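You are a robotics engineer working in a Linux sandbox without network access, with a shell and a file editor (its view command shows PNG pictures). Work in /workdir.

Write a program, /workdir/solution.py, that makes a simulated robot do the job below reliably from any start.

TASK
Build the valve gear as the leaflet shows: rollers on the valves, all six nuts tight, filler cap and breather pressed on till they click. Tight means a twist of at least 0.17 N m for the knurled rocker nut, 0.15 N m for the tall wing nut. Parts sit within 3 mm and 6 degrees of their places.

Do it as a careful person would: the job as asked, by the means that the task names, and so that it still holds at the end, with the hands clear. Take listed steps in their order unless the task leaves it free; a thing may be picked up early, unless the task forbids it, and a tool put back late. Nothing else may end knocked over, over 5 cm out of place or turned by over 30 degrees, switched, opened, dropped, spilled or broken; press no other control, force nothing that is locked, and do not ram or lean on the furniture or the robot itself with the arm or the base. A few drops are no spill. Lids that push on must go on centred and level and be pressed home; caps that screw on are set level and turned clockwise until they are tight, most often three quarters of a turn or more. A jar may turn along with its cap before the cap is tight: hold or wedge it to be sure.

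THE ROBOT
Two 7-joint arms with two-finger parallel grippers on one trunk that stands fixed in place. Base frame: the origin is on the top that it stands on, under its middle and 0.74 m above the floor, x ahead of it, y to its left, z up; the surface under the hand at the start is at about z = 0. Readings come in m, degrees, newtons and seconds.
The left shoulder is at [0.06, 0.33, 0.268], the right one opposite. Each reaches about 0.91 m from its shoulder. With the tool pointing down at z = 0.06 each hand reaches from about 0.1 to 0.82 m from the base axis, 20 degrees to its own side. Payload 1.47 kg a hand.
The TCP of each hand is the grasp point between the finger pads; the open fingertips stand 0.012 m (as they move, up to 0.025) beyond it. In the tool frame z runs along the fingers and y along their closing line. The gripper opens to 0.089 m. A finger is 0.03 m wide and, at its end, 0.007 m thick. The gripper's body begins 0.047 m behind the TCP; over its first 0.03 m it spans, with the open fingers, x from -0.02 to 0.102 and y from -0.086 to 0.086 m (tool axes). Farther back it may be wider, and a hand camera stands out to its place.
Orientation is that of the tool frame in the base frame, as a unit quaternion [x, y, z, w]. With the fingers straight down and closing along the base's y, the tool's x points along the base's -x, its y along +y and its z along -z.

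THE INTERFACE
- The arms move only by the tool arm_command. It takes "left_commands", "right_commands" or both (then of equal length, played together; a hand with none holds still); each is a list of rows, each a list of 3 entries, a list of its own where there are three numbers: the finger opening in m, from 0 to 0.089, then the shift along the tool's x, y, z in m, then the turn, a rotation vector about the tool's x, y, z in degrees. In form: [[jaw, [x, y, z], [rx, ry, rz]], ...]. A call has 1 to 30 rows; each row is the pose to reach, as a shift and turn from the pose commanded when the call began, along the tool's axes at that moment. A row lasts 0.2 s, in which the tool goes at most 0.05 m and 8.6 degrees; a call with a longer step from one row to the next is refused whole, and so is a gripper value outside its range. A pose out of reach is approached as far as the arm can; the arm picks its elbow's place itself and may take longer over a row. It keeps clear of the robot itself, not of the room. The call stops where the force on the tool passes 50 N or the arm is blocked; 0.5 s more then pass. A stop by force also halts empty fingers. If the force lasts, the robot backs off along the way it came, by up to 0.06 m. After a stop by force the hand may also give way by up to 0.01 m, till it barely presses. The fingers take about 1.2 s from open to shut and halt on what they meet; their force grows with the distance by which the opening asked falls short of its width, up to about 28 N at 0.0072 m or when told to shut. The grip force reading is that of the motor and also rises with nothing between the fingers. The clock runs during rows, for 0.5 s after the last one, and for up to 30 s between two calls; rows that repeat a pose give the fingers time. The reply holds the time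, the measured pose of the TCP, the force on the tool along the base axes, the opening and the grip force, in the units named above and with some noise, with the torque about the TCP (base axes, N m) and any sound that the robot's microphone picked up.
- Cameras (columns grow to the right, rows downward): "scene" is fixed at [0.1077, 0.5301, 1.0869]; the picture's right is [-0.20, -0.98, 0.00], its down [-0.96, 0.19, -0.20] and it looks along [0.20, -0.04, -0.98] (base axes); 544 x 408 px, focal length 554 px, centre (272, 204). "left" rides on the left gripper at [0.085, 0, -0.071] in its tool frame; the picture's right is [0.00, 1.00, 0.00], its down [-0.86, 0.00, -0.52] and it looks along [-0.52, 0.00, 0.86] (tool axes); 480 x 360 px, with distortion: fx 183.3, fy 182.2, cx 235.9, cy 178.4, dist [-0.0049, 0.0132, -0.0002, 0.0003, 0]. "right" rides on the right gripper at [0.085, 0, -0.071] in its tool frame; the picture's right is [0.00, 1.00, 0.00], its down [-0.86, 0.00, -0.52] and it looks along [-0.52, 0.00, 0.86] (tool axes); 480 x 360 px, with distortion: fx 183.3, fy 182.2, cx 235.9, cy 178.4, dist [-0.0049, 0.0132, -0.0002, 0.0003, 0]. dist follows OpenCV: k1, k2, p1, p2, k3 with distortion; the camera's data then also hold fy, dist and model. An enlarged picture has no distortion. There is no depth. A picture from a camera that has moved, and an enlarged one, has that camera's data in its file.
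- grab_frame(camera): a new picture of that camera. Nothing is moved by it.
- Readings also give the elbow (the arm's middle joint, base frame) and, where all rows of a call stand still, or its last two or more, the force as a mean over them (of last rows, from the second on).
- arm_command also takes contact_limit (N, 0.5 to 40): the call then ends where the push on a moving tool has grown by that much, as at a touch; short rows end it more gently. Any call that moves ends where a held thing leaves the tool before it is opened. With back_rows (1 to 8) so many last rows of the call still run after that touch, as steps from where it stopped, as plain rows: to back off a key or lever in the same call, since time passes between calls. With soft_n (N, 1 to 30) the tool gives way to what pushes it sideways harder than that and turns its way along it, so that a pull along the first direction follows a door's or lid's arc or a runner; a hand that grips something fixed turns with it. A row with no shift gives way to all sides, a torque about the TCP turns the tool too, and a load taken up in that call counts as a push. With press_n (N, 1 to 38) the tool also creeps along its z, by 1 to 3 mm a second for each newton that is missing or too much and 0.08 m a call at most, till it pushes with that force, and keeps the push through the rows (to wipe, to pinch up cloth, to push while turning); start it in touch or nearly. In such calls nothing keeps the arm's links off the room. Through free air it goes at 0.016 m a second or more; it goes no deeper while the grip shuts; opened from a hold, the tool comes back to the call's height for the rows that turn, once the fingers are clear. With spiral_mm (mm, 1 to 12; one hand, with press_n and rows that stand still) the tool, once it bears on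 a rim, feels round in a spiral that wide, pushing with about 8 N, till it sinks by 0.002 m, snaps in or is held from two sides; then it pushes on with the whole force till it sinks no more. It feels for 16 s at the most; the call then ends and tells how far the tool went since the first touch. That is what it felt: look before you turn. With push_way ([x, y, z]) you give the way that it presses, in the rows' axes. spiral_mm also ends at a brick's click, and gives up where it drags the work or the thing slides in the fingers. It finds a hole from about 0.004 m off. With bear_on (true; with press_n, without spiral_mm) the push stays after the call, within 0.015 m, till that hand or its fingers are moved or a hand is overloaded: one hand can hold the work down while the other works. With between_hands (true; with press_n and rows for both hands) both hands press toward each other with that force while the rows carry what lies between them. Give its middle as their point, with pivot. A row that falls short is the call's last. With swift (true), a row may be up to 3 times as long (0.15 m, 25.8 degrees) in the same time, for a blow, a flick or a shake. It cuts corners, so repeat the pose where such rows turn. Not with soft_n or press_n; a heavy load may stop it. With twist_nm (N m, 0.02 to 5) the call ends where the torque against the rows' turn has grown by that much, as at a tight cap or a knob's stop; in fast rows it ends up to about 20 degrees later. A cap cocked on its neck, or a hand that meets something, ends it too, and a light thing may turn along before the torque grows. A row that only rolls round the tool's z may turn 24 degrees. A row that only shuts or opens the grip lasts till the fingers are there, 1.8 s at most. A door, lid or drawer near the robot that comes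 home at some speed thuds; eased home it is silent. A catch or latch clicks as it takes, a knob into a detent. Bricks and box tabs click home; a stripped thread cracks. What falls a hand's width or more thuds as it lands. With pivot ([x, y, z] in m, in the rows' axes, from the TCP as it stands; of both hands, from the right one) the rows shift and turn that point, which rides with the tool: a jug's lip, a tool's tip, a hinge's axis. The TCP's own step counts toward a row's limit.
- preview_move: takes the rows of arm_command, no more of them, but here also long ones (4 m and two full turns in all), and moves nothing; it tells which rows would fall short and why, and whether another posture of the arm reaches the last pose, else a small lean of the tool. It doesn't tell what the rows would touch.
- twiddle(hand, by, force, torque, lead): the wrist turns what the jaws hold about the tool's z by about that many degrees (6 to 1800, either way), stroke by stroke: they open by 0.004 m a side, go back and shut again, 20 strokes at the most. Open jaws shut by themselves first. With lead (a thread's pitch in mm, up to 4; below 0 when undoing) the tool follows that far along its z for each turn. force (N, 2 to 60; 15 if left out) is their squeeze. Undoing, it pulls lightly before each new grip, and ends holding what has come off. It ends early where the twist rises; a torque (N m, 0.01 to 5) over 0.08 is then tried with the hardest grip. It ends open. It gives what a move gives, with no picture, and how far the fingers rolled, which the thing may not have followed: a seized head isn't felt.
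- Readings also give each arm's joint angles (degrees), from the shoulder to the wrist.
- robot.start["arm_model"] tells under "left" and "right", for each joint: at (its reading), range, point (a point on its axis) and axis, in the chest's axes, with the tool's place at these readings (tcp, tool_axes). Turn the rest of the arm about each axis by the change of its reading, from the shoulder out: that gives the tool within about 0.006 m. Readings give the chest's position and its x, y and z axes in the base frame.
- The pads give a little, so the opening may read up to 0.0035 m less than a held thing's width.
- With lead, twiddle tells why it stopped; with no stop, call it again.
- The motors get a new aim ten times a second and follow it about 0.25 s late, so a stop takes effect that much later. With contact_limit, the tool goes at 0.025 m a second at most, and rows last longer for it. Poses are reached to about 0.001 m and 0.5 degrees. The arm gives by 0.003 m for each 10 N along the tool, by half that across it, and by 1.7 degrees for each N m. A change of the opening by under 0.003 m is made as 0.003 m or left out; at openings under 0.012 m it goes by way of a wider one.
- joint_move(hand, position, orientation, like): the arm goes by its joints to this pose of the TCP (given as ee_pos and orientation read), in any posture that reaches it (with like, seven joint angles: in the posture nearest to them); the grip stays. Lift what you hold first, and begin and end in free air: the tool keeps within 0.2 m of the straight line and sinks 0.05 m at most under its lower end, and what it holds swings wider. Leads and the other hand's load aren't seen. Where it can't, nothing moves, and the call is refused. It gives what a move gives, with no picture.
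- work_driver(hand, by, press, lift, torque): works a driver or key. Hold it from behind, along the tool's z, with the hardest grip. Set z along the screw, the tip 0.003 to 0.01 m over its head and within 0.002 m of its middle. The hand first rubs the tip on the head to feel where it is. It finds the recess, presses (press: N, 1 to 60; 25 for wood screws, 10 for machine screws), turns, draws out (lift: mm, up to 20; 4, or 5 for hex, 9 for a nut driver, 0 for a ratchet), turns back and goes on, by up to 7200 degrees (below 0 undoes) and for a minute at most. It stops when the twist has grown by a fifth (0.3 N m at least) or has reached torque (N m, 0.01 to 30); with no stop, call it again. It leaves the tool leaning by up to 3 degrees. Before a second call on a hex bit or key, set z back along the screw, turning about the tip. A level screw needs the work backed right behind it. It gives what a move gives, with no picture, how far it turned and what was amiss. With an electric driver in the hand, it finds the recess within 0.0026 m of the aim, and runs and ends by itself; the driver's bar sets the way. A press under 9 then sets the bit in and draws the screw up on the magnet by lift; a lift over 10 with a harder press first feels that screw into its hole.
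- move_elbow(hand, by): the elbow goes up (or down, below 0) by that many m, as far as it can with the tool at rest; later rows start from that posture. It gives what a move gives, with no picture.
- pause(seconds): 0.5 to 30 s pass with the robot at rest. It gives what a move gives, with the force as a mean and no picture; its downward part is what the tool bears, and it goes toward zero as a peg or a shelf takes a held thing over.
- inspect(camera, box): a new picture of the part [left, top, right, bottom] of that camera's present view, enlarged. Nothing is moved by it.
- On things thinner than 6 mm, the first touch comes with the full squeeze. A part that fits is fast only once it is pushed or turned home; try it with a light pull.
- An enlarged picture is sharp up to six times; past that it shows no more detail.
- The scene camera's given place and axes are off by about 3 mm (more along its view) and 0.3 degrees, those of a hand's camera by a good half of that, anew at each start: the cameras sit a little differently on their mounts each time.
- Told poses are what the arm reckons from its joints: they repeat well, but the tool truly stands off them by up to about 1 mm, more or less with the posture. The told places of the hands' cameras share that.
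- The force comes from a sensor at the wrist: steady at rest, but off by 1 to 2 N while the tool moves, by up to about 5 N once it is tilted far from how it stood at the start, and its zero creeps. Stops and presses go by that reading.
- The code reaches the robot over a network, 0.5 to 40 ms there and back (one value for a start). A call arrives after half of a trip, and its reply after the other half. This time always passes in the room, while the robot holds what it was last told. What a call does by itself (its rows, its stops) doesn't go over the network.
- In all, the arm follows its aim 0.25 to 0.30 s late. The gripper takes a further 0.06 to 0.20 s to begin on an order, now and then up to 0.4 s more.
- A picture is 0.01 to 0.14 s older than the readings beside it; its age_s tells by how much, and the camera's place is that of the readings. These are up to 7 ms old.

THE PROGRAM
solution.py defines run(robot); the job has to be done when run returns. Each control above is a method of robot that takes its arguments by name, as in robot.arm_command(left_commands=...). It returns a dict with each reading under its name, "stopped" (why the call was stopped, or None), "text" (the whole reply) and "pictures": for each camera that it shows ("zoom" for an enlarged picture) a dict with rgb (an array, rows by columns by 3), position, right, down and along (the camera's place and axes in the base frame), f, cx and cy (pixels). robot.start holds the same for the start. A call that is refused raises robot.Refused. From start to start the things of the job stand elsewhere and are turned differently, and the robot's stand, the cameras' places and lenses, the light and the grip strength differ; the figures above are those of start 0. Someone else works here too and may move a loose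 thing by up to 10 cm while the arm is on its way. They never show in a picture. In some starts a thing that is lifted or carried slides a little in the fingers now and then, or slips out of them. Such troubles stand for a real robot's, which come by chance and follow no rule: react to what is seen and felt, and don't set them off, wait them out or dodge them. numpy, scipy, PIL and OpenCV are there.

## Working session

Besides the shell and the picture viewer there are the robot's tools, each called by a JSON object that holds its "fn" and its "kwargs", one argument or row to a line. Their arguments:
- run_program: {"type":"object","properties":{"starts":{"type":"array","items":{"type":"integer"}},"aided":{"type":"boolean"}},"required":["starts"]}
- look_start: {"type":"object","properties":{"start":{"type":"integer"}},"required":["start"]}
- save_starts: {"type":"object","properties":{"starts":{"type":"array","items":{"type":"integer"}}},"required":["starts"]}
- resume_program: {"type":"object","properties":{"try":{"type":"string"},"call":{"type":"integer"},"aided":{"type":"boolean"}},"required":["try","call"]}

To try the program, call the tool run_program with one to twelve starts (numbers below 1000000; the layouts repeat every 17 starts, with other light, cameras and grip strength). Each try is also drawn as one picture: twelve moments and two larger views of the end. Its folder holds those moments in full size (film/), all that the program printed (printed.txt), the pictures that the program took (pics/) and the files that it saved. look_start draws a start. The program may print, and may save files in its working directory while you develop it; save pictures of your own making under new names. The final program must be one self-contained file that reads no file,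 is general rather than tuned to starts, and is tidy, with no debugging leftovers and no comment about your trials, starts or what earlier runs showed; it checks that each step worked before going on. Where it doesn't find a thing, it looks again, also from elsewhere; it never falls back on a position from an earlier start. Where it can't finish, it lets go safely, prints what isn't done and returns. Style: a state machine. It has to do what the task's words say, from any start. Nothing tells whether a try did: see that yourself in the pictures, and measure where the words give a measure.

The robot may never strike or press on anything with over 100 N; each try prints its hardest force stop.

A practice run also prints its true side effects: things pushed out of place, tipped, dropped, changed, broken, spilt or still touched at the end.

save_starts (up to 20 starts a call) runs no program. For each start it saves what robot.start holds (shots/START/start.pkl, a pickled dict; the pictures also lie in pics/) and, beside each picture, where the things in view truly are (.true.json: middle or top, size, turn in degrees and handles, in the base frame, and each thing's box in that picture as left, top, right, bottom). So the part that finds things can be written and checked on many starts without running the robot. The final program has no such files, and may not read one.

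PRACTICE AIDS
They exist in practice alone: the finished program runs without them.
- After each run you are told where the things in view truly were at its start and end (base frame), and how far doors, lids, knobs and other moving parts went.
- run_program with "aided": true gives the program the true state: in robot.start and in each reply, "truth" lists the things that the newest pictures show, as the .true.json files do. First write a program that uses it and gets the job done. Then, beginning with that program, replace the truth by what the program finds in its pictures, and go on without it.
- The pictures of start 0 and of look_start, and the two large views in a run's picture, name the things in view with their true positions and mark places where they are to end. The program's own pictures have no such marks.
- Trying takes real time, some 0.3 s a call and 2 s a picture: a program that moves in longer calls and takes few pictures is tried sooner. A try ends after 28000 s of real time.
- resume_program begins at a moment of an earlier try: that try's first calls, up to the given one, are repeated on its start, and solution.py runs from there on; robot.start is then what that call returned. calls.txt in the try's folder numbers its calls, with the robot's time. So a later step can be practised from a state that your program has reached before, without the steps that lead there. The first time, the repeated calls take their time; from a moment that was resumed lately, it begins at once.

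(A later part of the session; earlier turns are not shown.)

View /workdir/v/a.png

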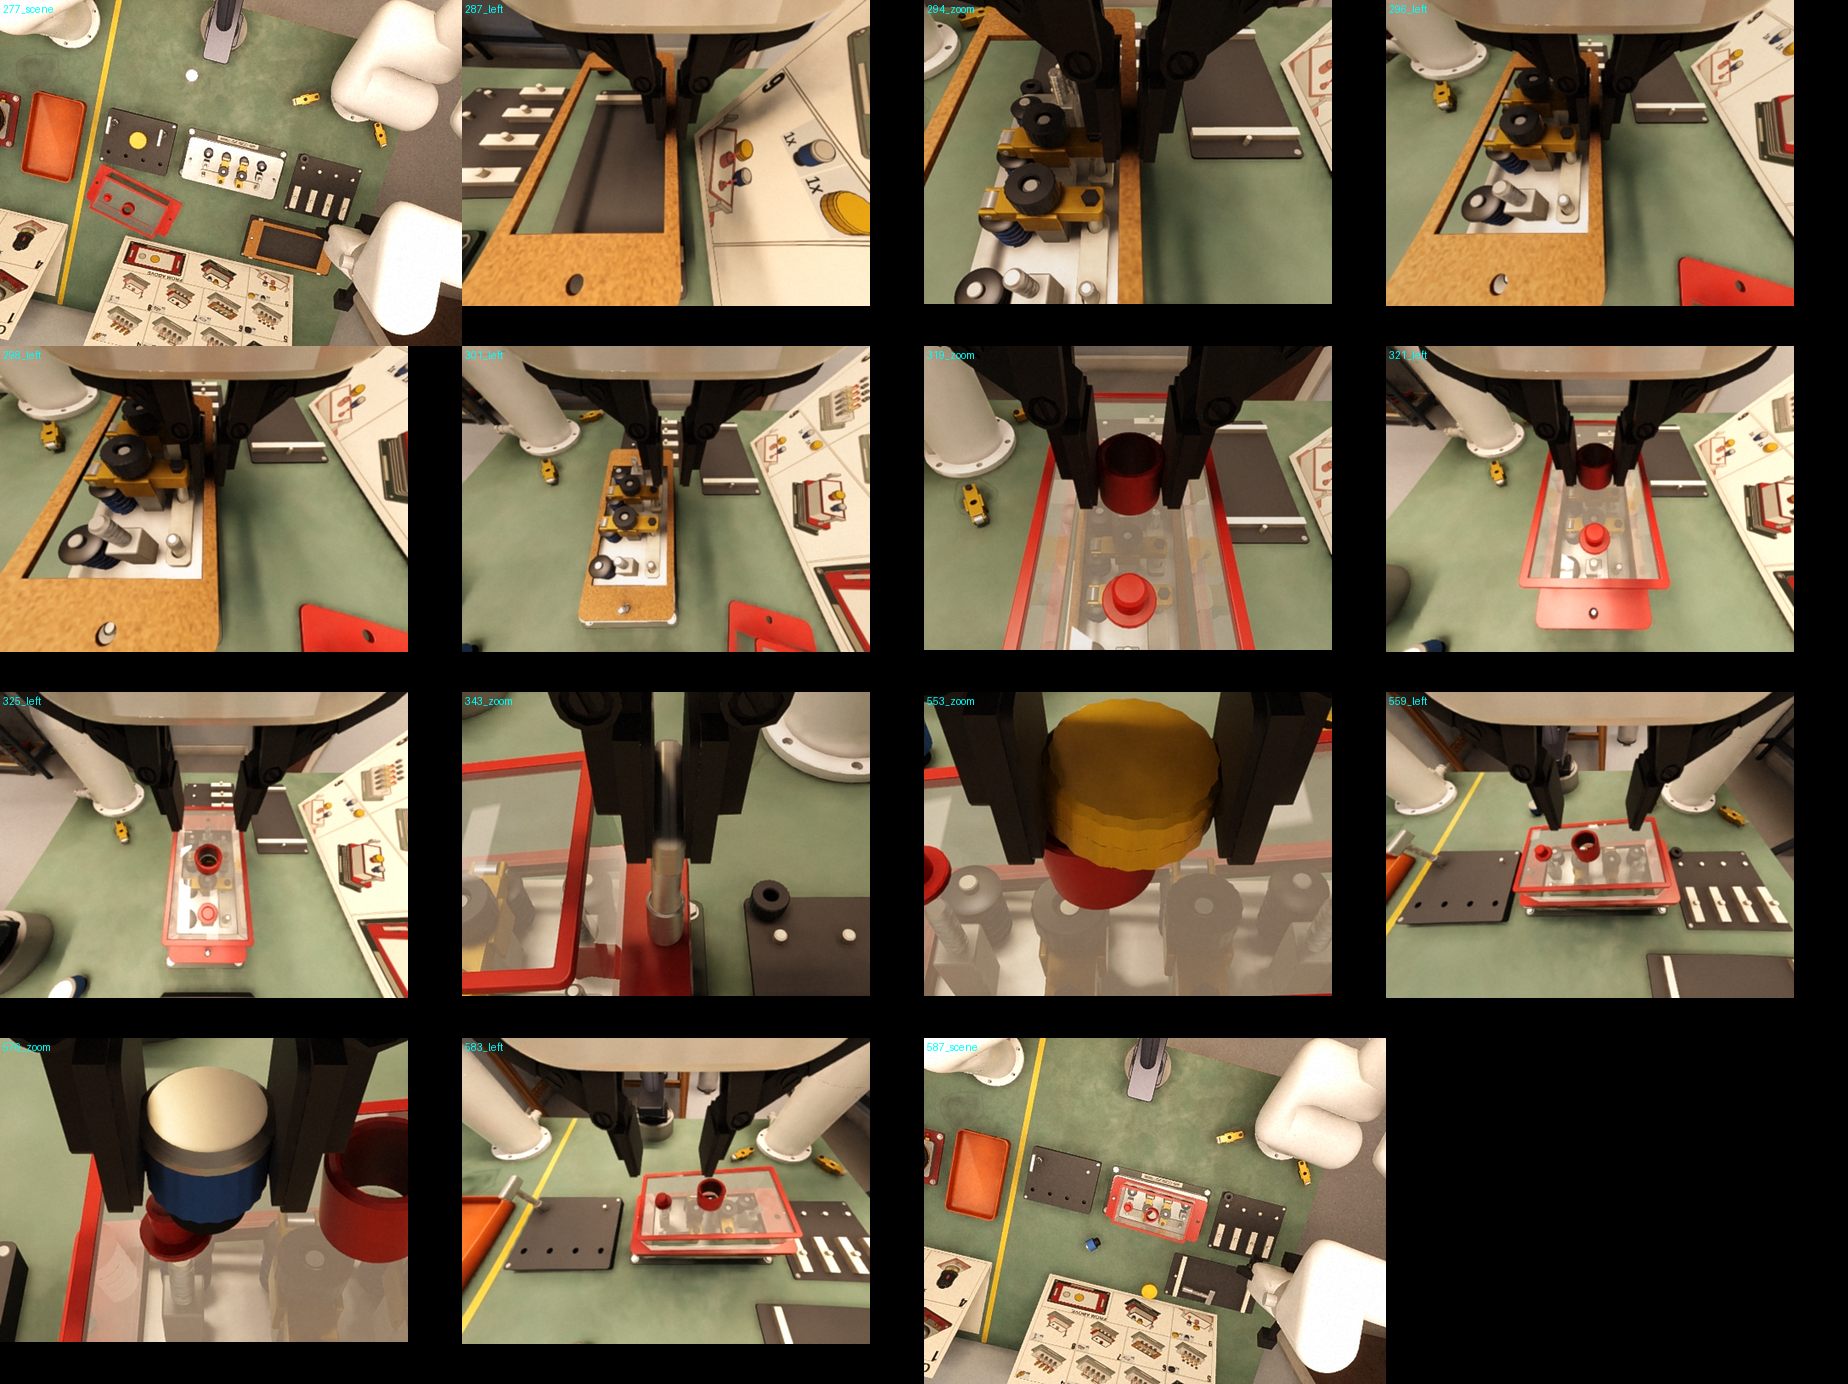

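```bash
cd /workdir; ls; ls dev runs; cat dev/base.py; cat solution.py
```

```text
dev
pics
runs
shots
solution.py
start0
v
dev:
__pycache__
base.py
calib0.py
calib1.py
k12.npy
kin.py
mont.py
vt.py

runs:
002_start2
003_start12
004_start12
005_start11
006_start12
007_start12
008_start12
009_start12
010_start12
import numpy as np, pickle, time, os
from scipy.spatial.transform import Rotation as Rot
from PIL import Image
def Rdown(yaw, tilt=0.0):
    return Rot.from_euler('z', yaw, degrees=True).as_matrix() @ Rot.from_euler('y', tilt, degrees=True).as_matrix() @ np.diag([-1., 1, -1])
CAM=np.array([0.085,0,-0.071]); CAMR=np.array([[0,1,0],[-0.856,0,-0.517],[-0.517,0,0.856]]).T
class Arm:
    def __init__(s, robot, name):
        s.r=robot; s.n=name; s.upd(robot.start); s.jaw=0.089
    def upd(s,o):
        s.last=o; s.p=np.array(o[s.n+'_ee_pos']); s.R=Rot.from_quat(o[s.n+'_orientation']).as_matrix(); s.q=o[s.n+'_joint angles']
    def rows(s,p,R,jaw,step=0.04,astep=8.0):
        d=s.R.T@(np.array(p)-s.p); rv=Rot.from_matrix(s.R.T@R).as_rotvec(degrees=True)
        n=int(max(1,np.ceil(np.linalg.norm(d)/step),np.ceil(np.linalg.norm(rv)/astep)))
        return [[jaw,(d*(i+1)/n).tolist(),(rv*(i+1)/n).tolist()] for i in range(n)]
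    def go(s,p,R=None,jaw=None,step=0.04,**kw):
        R=s.R if R is None else R
        jaw=s.jaw if jaw is None else jaw
        rows=s.rows(p,R,jaw,step)
        if len(rows)<30: rows.append(rows[-1])
        o=s.r.arm_command(**{s.n+'_commands':rows},**kw)
        s.jaw=jaw; s.upd(o)
        if o['stopped'] or np.linalg.norm(s.p-p)>0.004: print('STOP',p,o['text'][:700])
        return o
    def view(s,pt,half,full=False):
        c=s.p+s.R@CAM; v=(s.R@CAMR).T@(np.array(pt)-c)
        u,w=235.9+183.3*v[0]/v[2],178.4+182.2*v[1]/v[2]; h=max(40,183.3*half/v[2])
        b=[int(max(0,u-h)),int(max(0,w-h*.75)),int(min(480,u+h)),int(min(360,w+h*.75))]
        return s.r.inspect(camera=s.n,box=b)
    def aim(s,pt,yaw,dist,ang,tilt=0):
        # camera at dist from pt, line of sight ang degrees from tool z toward the fingers
        R=Rdown(yaw,tilt); d=R@np.array([-np.sin(np.radians(ang)),0,np.cos(np.radians(ang))])
        return s.go(np.array(pt)-d*dist-R@CAM,R)
def _jm(s,p,yaw,R=None):
    by=0.33 if s.n=='left' else -0.33; sg=-1 if s.n=='left' else 1
    az=np.degrees(np.arctan2(p[1]-by,p[0]-0.06)); j7=(yaw-az)%360-180
    R=Rdown(yaw) if R is None else R
    o=s.r.joint_move(hand=s.n,position=list(p),orientation=Rot.from_matrix(R).as_quat().tolist(),like=[sg*az,0,0,120,0,70,-sg*j7]); s.upd(o); return o
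Arm.jm=_jm
def _grip(s,w):
    o=s.r.arm_command(**{s.n+'_commands':[[w,[0,0,0],[0,0,0]]]*2}); s.jaw=w; s.upd(o); return o
Arm.grip=_grip
def _hop(s,p,yaw,z=0.22):
    if s.p[2]<z-0.01: s.go([*s.p[:2],z],step=0.03)
    s.jm([p[0],p[1],z],yaw); return s.go(p,Rdown(yaw),step=0.03)
Arm.hop=_hop
def say(tag,o,n='left'):
    print(tag,'t',o['t'],o[n+'_ee_pos'],'F',o[n+'_wrist_force'],'T',o[n+'_torque'],'w',o[n+'_width'],o[n+'_grip_force'],o['stopped'],
      [l for l in o['text'].split('\n') if not l.startswith(('left_','right_','chest','t:','left joints'))])
def pic(): return sorted(os.listdir('pics'))[-1][:3]
def tip(w): return 0.0253-0.0547+np.sqrt(0.0547**2-(w/2-0.0088)**2)
def _down(s,dz,lim=5,step=0.004,**kw):
    n=int(np.ceil(abs(dz)/step)); rows=[[s.jaw,[0,0,dz*(i+1)/n],[0,0,0]] for i in range(n)]
    o=s.r.arm_command(**{s.n+'_commands':rows},contact_limit=lim,**kw); s.upd(o); return o
Arm.down=_down
def _fine(s,p,yaw):
    for i in range(3):
        s.go(p,Rdown(yaw),step=0.02)
        if np.linalg.norm(s.p-p)<0.0003: break
Arm.fine=_fine
def say(tag,o,n='left'):
    print(tag,'t',o['t'],o[n+'_ee_pos'],'F',o[n+'_wrist_force'],'T',o[n+'_torque'],'w',o[n+'_width'],o[n+'_grip_force'],
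      [l[:260] for l in o['text'].split('\n') if not l.startswith(('left_','right_','chest','t:','left joints'))])
import sys; sys.path.insert(0,'/workdir/dev')
from base import *
H=np.array([0.2907,0.0922,0.051])
def run(robot):
    L=Arm(robot,'left'); L.jaw=0.035; t0=time.time()
    def take(tag,p,yaw,w,up=0.04):
        p=np.array(p); L.hop(p+[0,0,0.04],yaw,0.26); L.grip(w); L.fine(p+[0,0,0.02],yaw); say(tag+' down',L.down(0.02,6)); say(tag+' grip',L.grip(0.0))
        say('up',L.go(L.p+[0,0,up],step=0.01))
    def put(tag,p,yaw,dz,w,half=0.04,lim=5):
        p=np.array(p); L.hop(p+[0,0,0.02],yaw,0.26); L.fine(p,yaw); L.view(L.p+[0,0,-0.035],half); print(tag,pic()); say(tag+' put',L.down(dz,lim))
        if w: say(tag+' open',L.grip(w)); L.go(L.p+[0,0,0.05],step=0.015)
    def roll(a,step,lead=0,**kw):
        n=int(np.ceil(abs(a)/step)); o=robot.arm_command(left_commands=[[L.jaw,[0,0,lead*a/360*(i+1)/n],[0,0,a*(i+1)/n]] for i in range(n)],**kw); L.upd(o); return o
    take('gasket',[0.4507+0.043,0.278,0.0365],90,0.02)
    robot.grab_frame(camera='left')
    put('gasket',H+[0.043,0,0.09],90,0.036,None,0.1); robot.grab_frame(camera='left'); say('g',L.down(0.034,5)); robot.grab_frame(camera='left')
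    say('g',L.grip(0.012)); say('g',L.go(L.p+[0.0005,0,0.08],step=0.01)); robot.grab_frame(camera='left')
    take('cover',[0.433,-0.1121,0.093],77,0.045,0.1)
    put('cover',H+[0,0,0.16],90,0.035,None,0.1); robot.grab_frame(camera='left'); say('c',L.down(0.036,5)); say('c',L.grip(0.04)); L.go(L.p+[0,0,0.05]); robot.grab_frame(camera='left')
    print('real',time.time()-t0)
    take('wing',[0.2544,-0.0737,0.113],180,0.025,0.05)
    put('wing',H+[0,0.096,0.123],180,0.02,None,0.06)
    print(L.q)
    for k in range(24):
        o=roll(180,24,0.001,twist_nm=0.2); say('r',o); print(L.q)
        if o['stopped']: break
        L.grip(0.05)
        try: o=roll(-180,60,swift=True)
        except robot.Refused as e: print(e); o=roll(-180,24)
        L.fine([H[0],H[1]+0.096,L.p[2]],180); o=L.grip(0); say('   g',o)
    L.grip(0.03); L.go(L.p+[0,0,0.05]); print('real',time.time()-t0)
    for tag,p,yaw,w,y,z in (('cap',[0.283,-0.1284,0.049],180,0.05,0,0.12),('breather',[0.1148,-0.0439,0.040],90,0.045,-0.052,0.125)):
        take(tag,p,yaw,w); put(tag,H+[0,y,z],180,0.02,None,0.05)
        say('press',L.down(0.01,15,0.002)); say('press',L.down(0.012,35,0.002)); L.grip(w); L.go(L.p+[0,0,0.05]); robot.grab_frame(camera='left')
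    L.hop([0.3,0.3,0.3],180,0.3); robot.grab_frame(camera='scene');print('real',time.time()-t0)
```

```bash
cd /workdir; cat dev/vt.py dev/mont.py dev/kin.py; ls runs/010_start12 runs/010_start12/pics; cat runs/010_start12/calls.txt | cut -c1-150 | tail -80
```

```text
import numpy as np, cv2, json, glob, os
from PIL import Image
class Cam:
    def __init__(s,d,rgb=None):
        s.c=np.array(d['position'],float); M=np.array([d['right'],d['down'],d['along']],float).T
        u,_,vt=np.linalg.svd(M); s.R=u@vt
        s.f=d['f']; s.fy=d.get('fy',d['f']); s.cx=d['cx']; s.cy=d['cy']; s.dist=d.get('dist'); s.rgb=d['rgb'] if rgb is None else rgb
    def proj(s,P):
        v=(np.asarray(P,float)-s.c)@s.R; x=v[...,0]/v[...,2]; y=v[...,1]/v[...,2]
        if s.dist is not None:
            k1,k2,p1,p2,k3=s.dist; r=x*x+y*y; g=1+r*(k1+r*(k2+r*k3))
            x,y=x*g+2*p1*x*y+p2*(r+2*x*x),y*g+p1*(r+2*y*y)+2*p2*x*y
        return np.stack([s.f*x+s.cx,s.fy*y+s.cy],-1)
    def ray(s,u,v):
        d=s.R@np.array([(u-s.cx)/s.f,(v-s.cy)/s.fy,1]); return d/np.linalg.norm(d)
    def onz(s,u,v,z):
        d=s.ray(u,v); return s.c+d*(z-s.c[2])/d[2]
def load(run,n):
    d=glob.glob(f'/workdir/runs/{run:03d}_*')[0]
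    f=glob.glob(f'{d}/pics/{n:03d}_*.png')[0]
    return Cam(json.load(open(f[:-4]+'.json')),np.array(Image.open(f).convert('RGB')))
def plane(cam,o,a,b,w,h,res,grid=0.01,gain=1):
    us=np.arange(-w/2,w/2,res); vs=np.arange(-h/2,h/2,res)
    P=np.array(o)+us[None,:,None]*np.array(a)+vs[:,None,None]*np.array(b)
    uv=cam.proj(P).astype(np.float32)
    im=cv2.remap(cam.rgb,uv[...,0],uv[...,1],cv2.INTER_CUBIC)
    if gain!=1: im=(255*(im/255.)**(1/gain)).astype(np.uint8)
    if grid:
        ov=im.copy()
        for k in range(-40,41):
            x=int(round((k*grid+w/2)/res)); y=int(round((k*grid+h/2)/res)); col=(255,0,255) if k==0 else (0,255,255)
            cv2.line(ov,(x,0),(x,im.shape[0]),col,1); cv2.line(ov,(0,y),(im.shape[1],y),col,1)
        im=cv2.addWeighted(im,.7,ov,.3,0)
    return im
def ortho(cam,c,w,h,res,**k):  # up = +x, right = -y
    return plane(cam,c,[0,-1,0],[-1,0,0],w,h,res,**k)
def tri(obs):
    A=np.zeros((3,3));b=np.zeros(3)
    for c,(u,v) in obs:
        d=c.ray(u,v); M=np.eye(3)-np.outer(d,d); A+=M; b+=M@c.c
    p=np.linalg.solve(A,b)
    return p,[np.round(c.proj(p)-uv,1) for c,uv in obs]
def save(ims,cols=1,out='/workdir/v/a.png'):
    h=max(i.shape[0] for i in ims); w=max(i.shape[1] for i in ims)
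    M=np.zeros((h*((len(ims)+cols-1)//cols),w*cols,3),np.uint8)
    for k,i in enumerate(ims): M[(k//cols)*h:(k//cols)*h+i.shape[0],(k%cols)*w:(k%cols)*w+i.shape[1]]=i
    Image.fromarray(M).save(out)
import copy
from scipy.spatial.transform import Rotation as Rot
np.set_printoptions(precision=4,suppress=True,linewidth=160)
def l12(run,n):
    c=load(run,n); k=np.load('/workdir/dev/k12.npy'); c.c=c.c+c.R@k[:3]; c.R=c.R@Rot.from_rotvec(k[3:6]).as_matrix(); return c
import sys,glob,os
from PIL import Image,ImageDraw
def mont(files,out,cols=3,scale=1.0,rot=0):
    ims=[Image.open(f).convert('RGB').rotate(rot) for f in files]
    w=int(max(i.width for i in ims)*scale);h=int(max(i.height for i in ims)*scale)
    M=Image.new('RGB',(w*min(cols,len(ims)),h*((len(ims)+cols-1)//cols)))
    for k,(f,i) in enumerate(zip(files,ims)):
        i=i.resize((int(i.width*scale),int(i.height*scale)),Image.LANCZOS)
        ImageDraw.Draw(i).text((3,3),os.path.basename(f)[:-4],fill=(0,255,255))
        M.paste(i,((k%cols)*w,(k//cols)*h))
    M.save(out)
if __name__=='__main__':
    run=glob.glob(f'runs/{int(sys.argv[1]):03d}_*')[0]
    fs=[]
    allf=sorted(glob.glob(run+'/pics/*.png'))
    for t in sys.argv[2].split(','):
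        a,b=(t.split('-')+[t])[:2] if '-' in t else (t,t)
        fs+=[f for f in allf if int(a)<=int(os.path.basename(f).split('_')[0])<=int(b)]
    mont(fs,sys.argv[6] if len(sys.argv)>6 else 'v/a.png',int(sys.argv[3]) if len(sys.argv)>3 else 3,float(sys.argv[4]) if len(sys.argv)>4 else 1,int(sys.argv[5]) if len(sys.argv)>5 else 0)
import numpy as np, pickle
from scipy.spatial.transform import Rotation as Rot
def rodr(a,t):
    K=np.array([[0,-a[2],a[1]],[a[2],0,-a[0]],[-a[1],a[0],0]]); return np.eye(3)+np.sin(t)*K+(1-np.cos(t))*K@K
class Kin:
    def __init__(s,start,side):
        m=start['arm_model'][side]; s.at=np.array(m['at']); s.rng=np.array(m['range']); o=np.array(start['chest position'])
        s.pt=np.array(m['point'])+o; s.ax=np.array(m['axis']); s.ax/=np.linalg.norm(s.ax,axis=1)[:,None]; s.tcp=np.array(m['tcp'])+o; s.R=np.array(m['tool_axes']).T
    def fk(s,q):
        R=np.eye(3);t=np.zeros(3);P=[];A=[]
        for i in range(7):
            P.append(R@s.pt[i]+t);A.append(R@s.ax[i])
            r=rodr(s.ax[i],np.radians(q[i]-s.at[i])); t=t+R@(s.pt[i]-r@s.pt[i]); R=R@r
        return R@s.tcp+t,R@s.R,np.array(P),np.array(A)
    def ik(s,p,Rt,q0,it=60):
        q=np.array(q0,float)
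        for _ in range(it):
            x,R,P,A=s.fk(q); e=np.r_[p-x,0.3*Rot.from_matrix(Rt@R.T).as_rotvec()]
            if np.linalg.norm(e)<1e-4: return q
            J=np.vstack([np.cross(A,x-P).T,0.3*A.T]); d=J.T@np.linalg.solve(J@J.T+1e-4*np.eye(6),e)
            d*=min(1,0.4/np.abs(d).max()); q=np.clip(q+np.degrees(d),s.rng[:,0],s.rng[:,1])
        return None
if __name__=='__main__':
    np.set_printoptions(precision=3,suppress=True,linewidth=150)
    st=pickle.load(open('/workdir/shots/12/start.pkl','rb'))
    for side in ('left','right'):
        k=Kin(st,side); print([x for x in k.fk(np.zeros(7))])
    k=Kin(st,'left')
    rs=np.random.RandomState(0)
    for r,z in ((0.17,0.11),(0.17,0.01),(0.17,0.2),(0.15,0.1),(0.11,0.01),(0.22,0.1)):
        sol=[]
        for i in range(150):
            q=k.ik(np.array([0.06+r,0.33,z]),np.diag([1.,-1,-1]),rs.uniform(k.rng[:,0],k.rng[:,1]))
            if q is not None:
                P=k.fk(q)[2]; u=P[6]-P[5]; sol.append((np.degrees(np.arctan2(u[1],u[0])),q,P[3]))
        sol=[x for x in sol if x[2][2]>0.3 and x[0]>=0]; sol.sort(key=lambda x:x[0]); print(r,z,len(sol))
        for x in sol[::max(1,len(sol)//7)]: print('  ',round(x[0]),x[1].round(0),x[2])
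runs/010_start12:
calls.txt
film
film.png
pics
printed.txt
solution.py

runs/010_start12/pics:
277_scene.json
277_scene.png
287_left.json
287_left.png
294_zoom.json
294_zoom.png
296_left.json
296_left.png
298_left.json
298_left.png
301_left.json
301_left.png
319_zoom.json
319_zoom.png
321_left.json
321_left.png
325_left.json
325_left.png
343_zoom.json
343_zoom.png
553_zoom.json
553_zoom.png
559_left.json
559_left.png
576_zoom.json
576_zoom.png
583_left.json
583_left.png
587_scene.json
587_scene.png
430 954.7 s arm_command
431 956.5 s arm_command
432 958.8 s arm_command
433 960.5 s arm_command
434 962.7 s arm_command
435 963.6 s arm_command
436 964.5 s arm_command
437 965.5 s arm_command
438 967.2 s arm_command
439 969.6 s arm_command
440 971.3 s arm_command
441 973.5 s arm_command
442 974.4 s arm_command
443 976.1 s arm_command
444 978.3 s arm_command
445 980.0 s arm_command
446 982.2 s arm_command
447 983.1 s arm_command
448 984.0 s arm_command
449 985.0 s arm_command
450 986.7 s arm_command
451 988.9 s arm_command
452 990.6 s arm_command
453 992.8 s arm_command
454 993.7 s arm_command
455 994.6 s arm_command
456 995.8 s arm_command
457 997.9 s arm_command
458 999.5 s arm_command
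459 1000.6 s arm_command
460 1001.7 s arm_command
461 1003.4 s joint_move
462 1005.4 s arm_command
463 1006.7 s arm_command
464 1007.8 s arm_command
465 1008.8 s arm_command
466 1009.7 s arm_command
467 1011.3 s arm_command
468 1012.8 s arm_command
469 1014.5 s arm_command
470 1016.5 s arm_command
471 1018.7 s joint_move
472 1020.0 s arm_command
473 1021.0 s arm_command
474 1021.9 s arm_command
475 1022.9 s arm_command
476 1022.9 s inspect
477 1023.8 s arm_command
478 1025.3 s arm_command
479 1027.2 s arm_command
480 1030.2 s arm_command
481 1031.3 s arm_command
482 1031.3 s grab_frame
483 1032.5 s arm_command
484 1034.2 s joint_move
485 1036.2 s arm_command
486 1037.3 s arm_command
487 1038.5 s arm_command
488 1039.4 s arm_command
489 1040.3 s arm_command
490 1042.0 s arm_command
491 1043.5 s arm_command
492 1045.1 s arm_command
493 1047.2 s arm_command
494 1049.1 s joint_move
495 1050.5 s arm_command
496 1051.6 s arm_command
497 1052.5 s arm_command
498 1053.5 s arm_command
499 1053.5 s inspect
500 1054.5 s arm_command
501 1056.2 s arm_command
502 1058.0 s arm_command
503 1060.2 s arm_command
504 1061.3 s arm_command
505 1061.3 s grab_frame
506 1062.7 s arm_command
507 1064.3 s joint_move
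508 1065.2 s arm_command
509 1065.2 s grab_frame
```

```bash
cd /workdir; cat runs/010_start12/printed.txt | cut -c1-330 | head -60; python3 dev/mont.py 10 287-325 3 0.9
```

```text
gasket down t 674.0 [0.4944, 0.278, 0.036] F [0.1, 0.5, -0.1] T [-0.08, 0.03, 0.0] w 0.0194 0.0 []
gasket grip t 675.5 [0.4942, 0.278, 0.0359] F [-0.7, 0.3, 0.2] T [-0.08, 0.03, 0.08] w 0.0079 27.7 []
up t 677.1 [0.4934, 0.2782, 0.0766] F [0.2, 0.4, -0.3] T [-0.06, 0.03, -0.01] w 0.0079 28.5 []
gasket 294
gasket put t 687.7 [0.334, 0.0916, 0.1052] F [0.4, 0.3, 0.0] T [-0.06, 0.04, 0.0] w 0.0079 28.2 []
g t 689.3 [0.3342, 0.0914, 0.0934] F [0.0, 0.2, -0.3] T [-0.03, -0.02, 0.0] w 0.0083 27.6 ["stopped in row 5 (left hand): the force on the tool changed by as much as was asked; the commanded pose now lies on the row's line, as far along as the tool got"]
g t 690.4 [0.3346, 0.0913, 0.0944] F [1.5, 0.5, -0.1] T [-0.07, -0.03, 0.01] w 0.0119 0.2 []
g t 693.0 [0.3338, 0.092, 0.1739] F [0.2, 0.6, -0.1] T [-0.09, 0.02, 0.0] w 0.0122 0.2 []
cover down t 705.4 [0.4336, -0.1119, 0.0925] F [0.2, 0.4, 0.2] T [-0.05, 0.02, 0.0] w 0.0454 0.1 []
cover grip t 707.0 [0.4335, -0.1119, 0.0927] F [-0.1, 0.3, 0.0] T [-0.18, 0.0, -0.02] w 0.0281 27.5 []
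up t 709.7 [0.4335, -0.1124, 0.1927] F [0.0, 0.5, -2.2] T [-0.07, 0.0, 0.0] w 0.0281 27.8 []
cover 319
cover put t 719.1 [0.2906, 0.0926, 0.1762] F [-0.2, 0.3, -1.8] T [-0.04, -0.03, 0.0] w 0.0281 27.3 []
c t 720.5 [0.2911, 0.092, 0.171] F [-0.2, -1.1, -0.6] T [-0.15, 0.01, -0.01] w 0.0281 28.5 ["stopped in row 4 (left hand): the force on the tool changed by as much as was asked; the commanded pose now lies on the row's line, as far along as the tool got"]
c t 721.8 [0.2911, 0.092, 0.171] F [-0.1, 0.2, -0.1] T [-0.02, -0.01, 0.0] w 0.0396 0.2 []
real 39.790085792541504
wing down t 734.4 [0.255, -0.0727, 0.1131] F [0.2, 0.5, 0.1] T [-0.08, 0.03, 0.01] w 0.0245 0.1 []
wing grip t 735.9 [0.2549, -0.0729, 0.113] F [0.1, -0.2, -0.1] T [-0.12, 0.03, 0.01] w 0.0079 27.9 []
up t 737.9 [0.2549, -0.0733, 0.1638] F [0.0, 0.2, -0.6] T [-0.03, 0.0, 0.0] w 0.0079 27.4 []
wing 343
wing put t 746.8 [0.2918, 0.1875, 0.1764] F [-0.6, 0.0, 1.9] T [-0.06, 0.05, 0.0] w 0.0079 27.6 ["stopped in row 2 (left hand): the force on the tool changed by as much as was asked; the commanded pose now lies on the row's line, as far along as the tool got"]
[30.0, -38.2, 1.4, 158.8, 1.1, 59.0, 30.4]
r t 748.9 [0.2917, 0.1875, 0.1764] F [-0.9, 0.5, 3.7] T [0.0, 0.09, 0.0] w 0.0079 28.1 []
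[69.3, -46.2, -35.4, 157.4, -27.1, 65.1, -125.3]
row 1 steps farther than a row can; nothing moved
   g t 757.6 [0.2934, 0.1875, 0.186] F [-2.9, 5.1, 18.8] T [0.2, 0.27, -0.01] w 0.0108 28.1 []
r t 760.5 [0.2933, 0.1876, 0.1839] F [0.3, 0.7, 13.0] T [-0.1, -0.21, 0.02] w 0.0083 27.8 []
[68.7, -47.0, -34.4, 157.0, -27.0, 65.8, -124.6]
row 1 steps farther than a row can; nothing moved
   g t 770.0 [0.2914, 0.1888, 0.1756] F [0.0, 0.4, -0.1] T [-0.05, -0.01, 0.0] w 0.0 21.0 []
r t 772.2 [0.2914, 0.1885, 0.1755] F [-0.2, 0.2, 0.5] T [-0.03, -0.04, 0.0] w 0.0 22.2 []
[68.9, -45.7, -35.2, 157.3, -26.6, 65.1, -125.8]
row 1 steps farther than a row can; nothing moved
   g t 779.7 [0.2907, 0.1883, 0.1749] F [-0.1, 0.2, -0.1] T [-0.03, -0.01, 0.0] w 0.0 20.5 []
r t 782.0 [0.29, 0.1882, 0.1739] F [0.0, 0.2, 0.0] T [-0.04, 0.0, 0.0] w 0.0 20.5 []
[69.0, -45.9, -35.1, 157.8, -27.2, 65.0, -125.1]
row 1 steps farther than a row can; nothing moved
   g t 790.4 [0.2902, 0.1873, 0.174] F [-0.2, 0.3, 0.1] T [-0.05, -0.02, 0.0] w 0.0 22.7 []
r t 792.6 [0.2905, 0.1877, 0.1739] F [0.1, 0.2, 0.0] T [-0.03, 0.01, 0.0] w 0.0 22.9 []
[68.7, -45.7, -35.0, 157.8, -26.6, 64.7, -125.8]
row 1 steps farther than a row can; nothing moved
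   g t 801.0 [0.2914, 0.1888, 0.1747] F [0.0, 0.2, 0.0] T [-0.03, 0.01, 0.0] w 0.0 20.7 []
r t 803.9 [0.2906, 0.1896, 0.1742] F [-0.1, 0.2, 0.1] T [-0.03, -0.01, 0.0] w 0.0 20.7 []
[68.1, -46.2, -34.6, 158.1, -27.0, 64.7, -125.2]
row 1 steps farther than a row can; nothing moved
   g t 812.4 [0.2905, 0.1879, 0.174] F [-0.1, 0.4, 0.0] T [-0.07, 0.0, 0.01] w 0.0 22.7 []
r t 814.6 [0.2908, 0.1875, 0.1737] F [0.1, 0.5, 0.3] T [-0.09, 0.02, 0.0] w 0.0 22.6 []
[68.6, -45.4, -34.5, 157.8, -26.8, 64.5, -125.3]
row 1 steps farther than a row can; nothing moved
   g t 823.1 [0.2907, 0.188, 0.1729] F [-0.2, 0.4, 0.0] T [-0.06, -0.03, 0.0] w 0.0 15.7 []
r t 825.2 [0.2904, 0.1884, 0.1733] F [-0.4, 0.4, -0.4] T [-0.06, -0.05, 0.0] w 0.0 16.4 []
[68.2, -45.0, -34.2, 157.7, -26.4, 64.7, -125.5]
row 1 steps farther than a row can; nothing moved
   g t 833.8 [0.2904, 0.1881, 0.1729] F [0.1, 0.5, 0.0] T [-0.07, 0.0, 0.0] w 0.0 22.8 []
r t 835.9 [0.2903, 0.1885, 0.1718] F [-0.1, 0.2, -0.3] T [-0.03, -0.01, -0.01] w 0.0 22.6 []
[68.1, -45.5, -34.4, 158.2, -26.9, 64.2, -125.1]
row 1 steps farther than a row can; nothing moved
   g t 844.5 [0.2909, 0.1886, 0.1726] F [-0.2, 0.4, 0.1] T [-0.05, -0.04, 0.0] w 0.0 21.5 []
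r t 846.7 [0.2913, 0.1892, 0.1719] F [-0.2, 0.4, -0.1] T [-0.06, -0.03, 0.01] w 0.0 21.6 []
[68.0, -45.7, -34.8, 158.3, -26.9, 64.0, -125.6]
```

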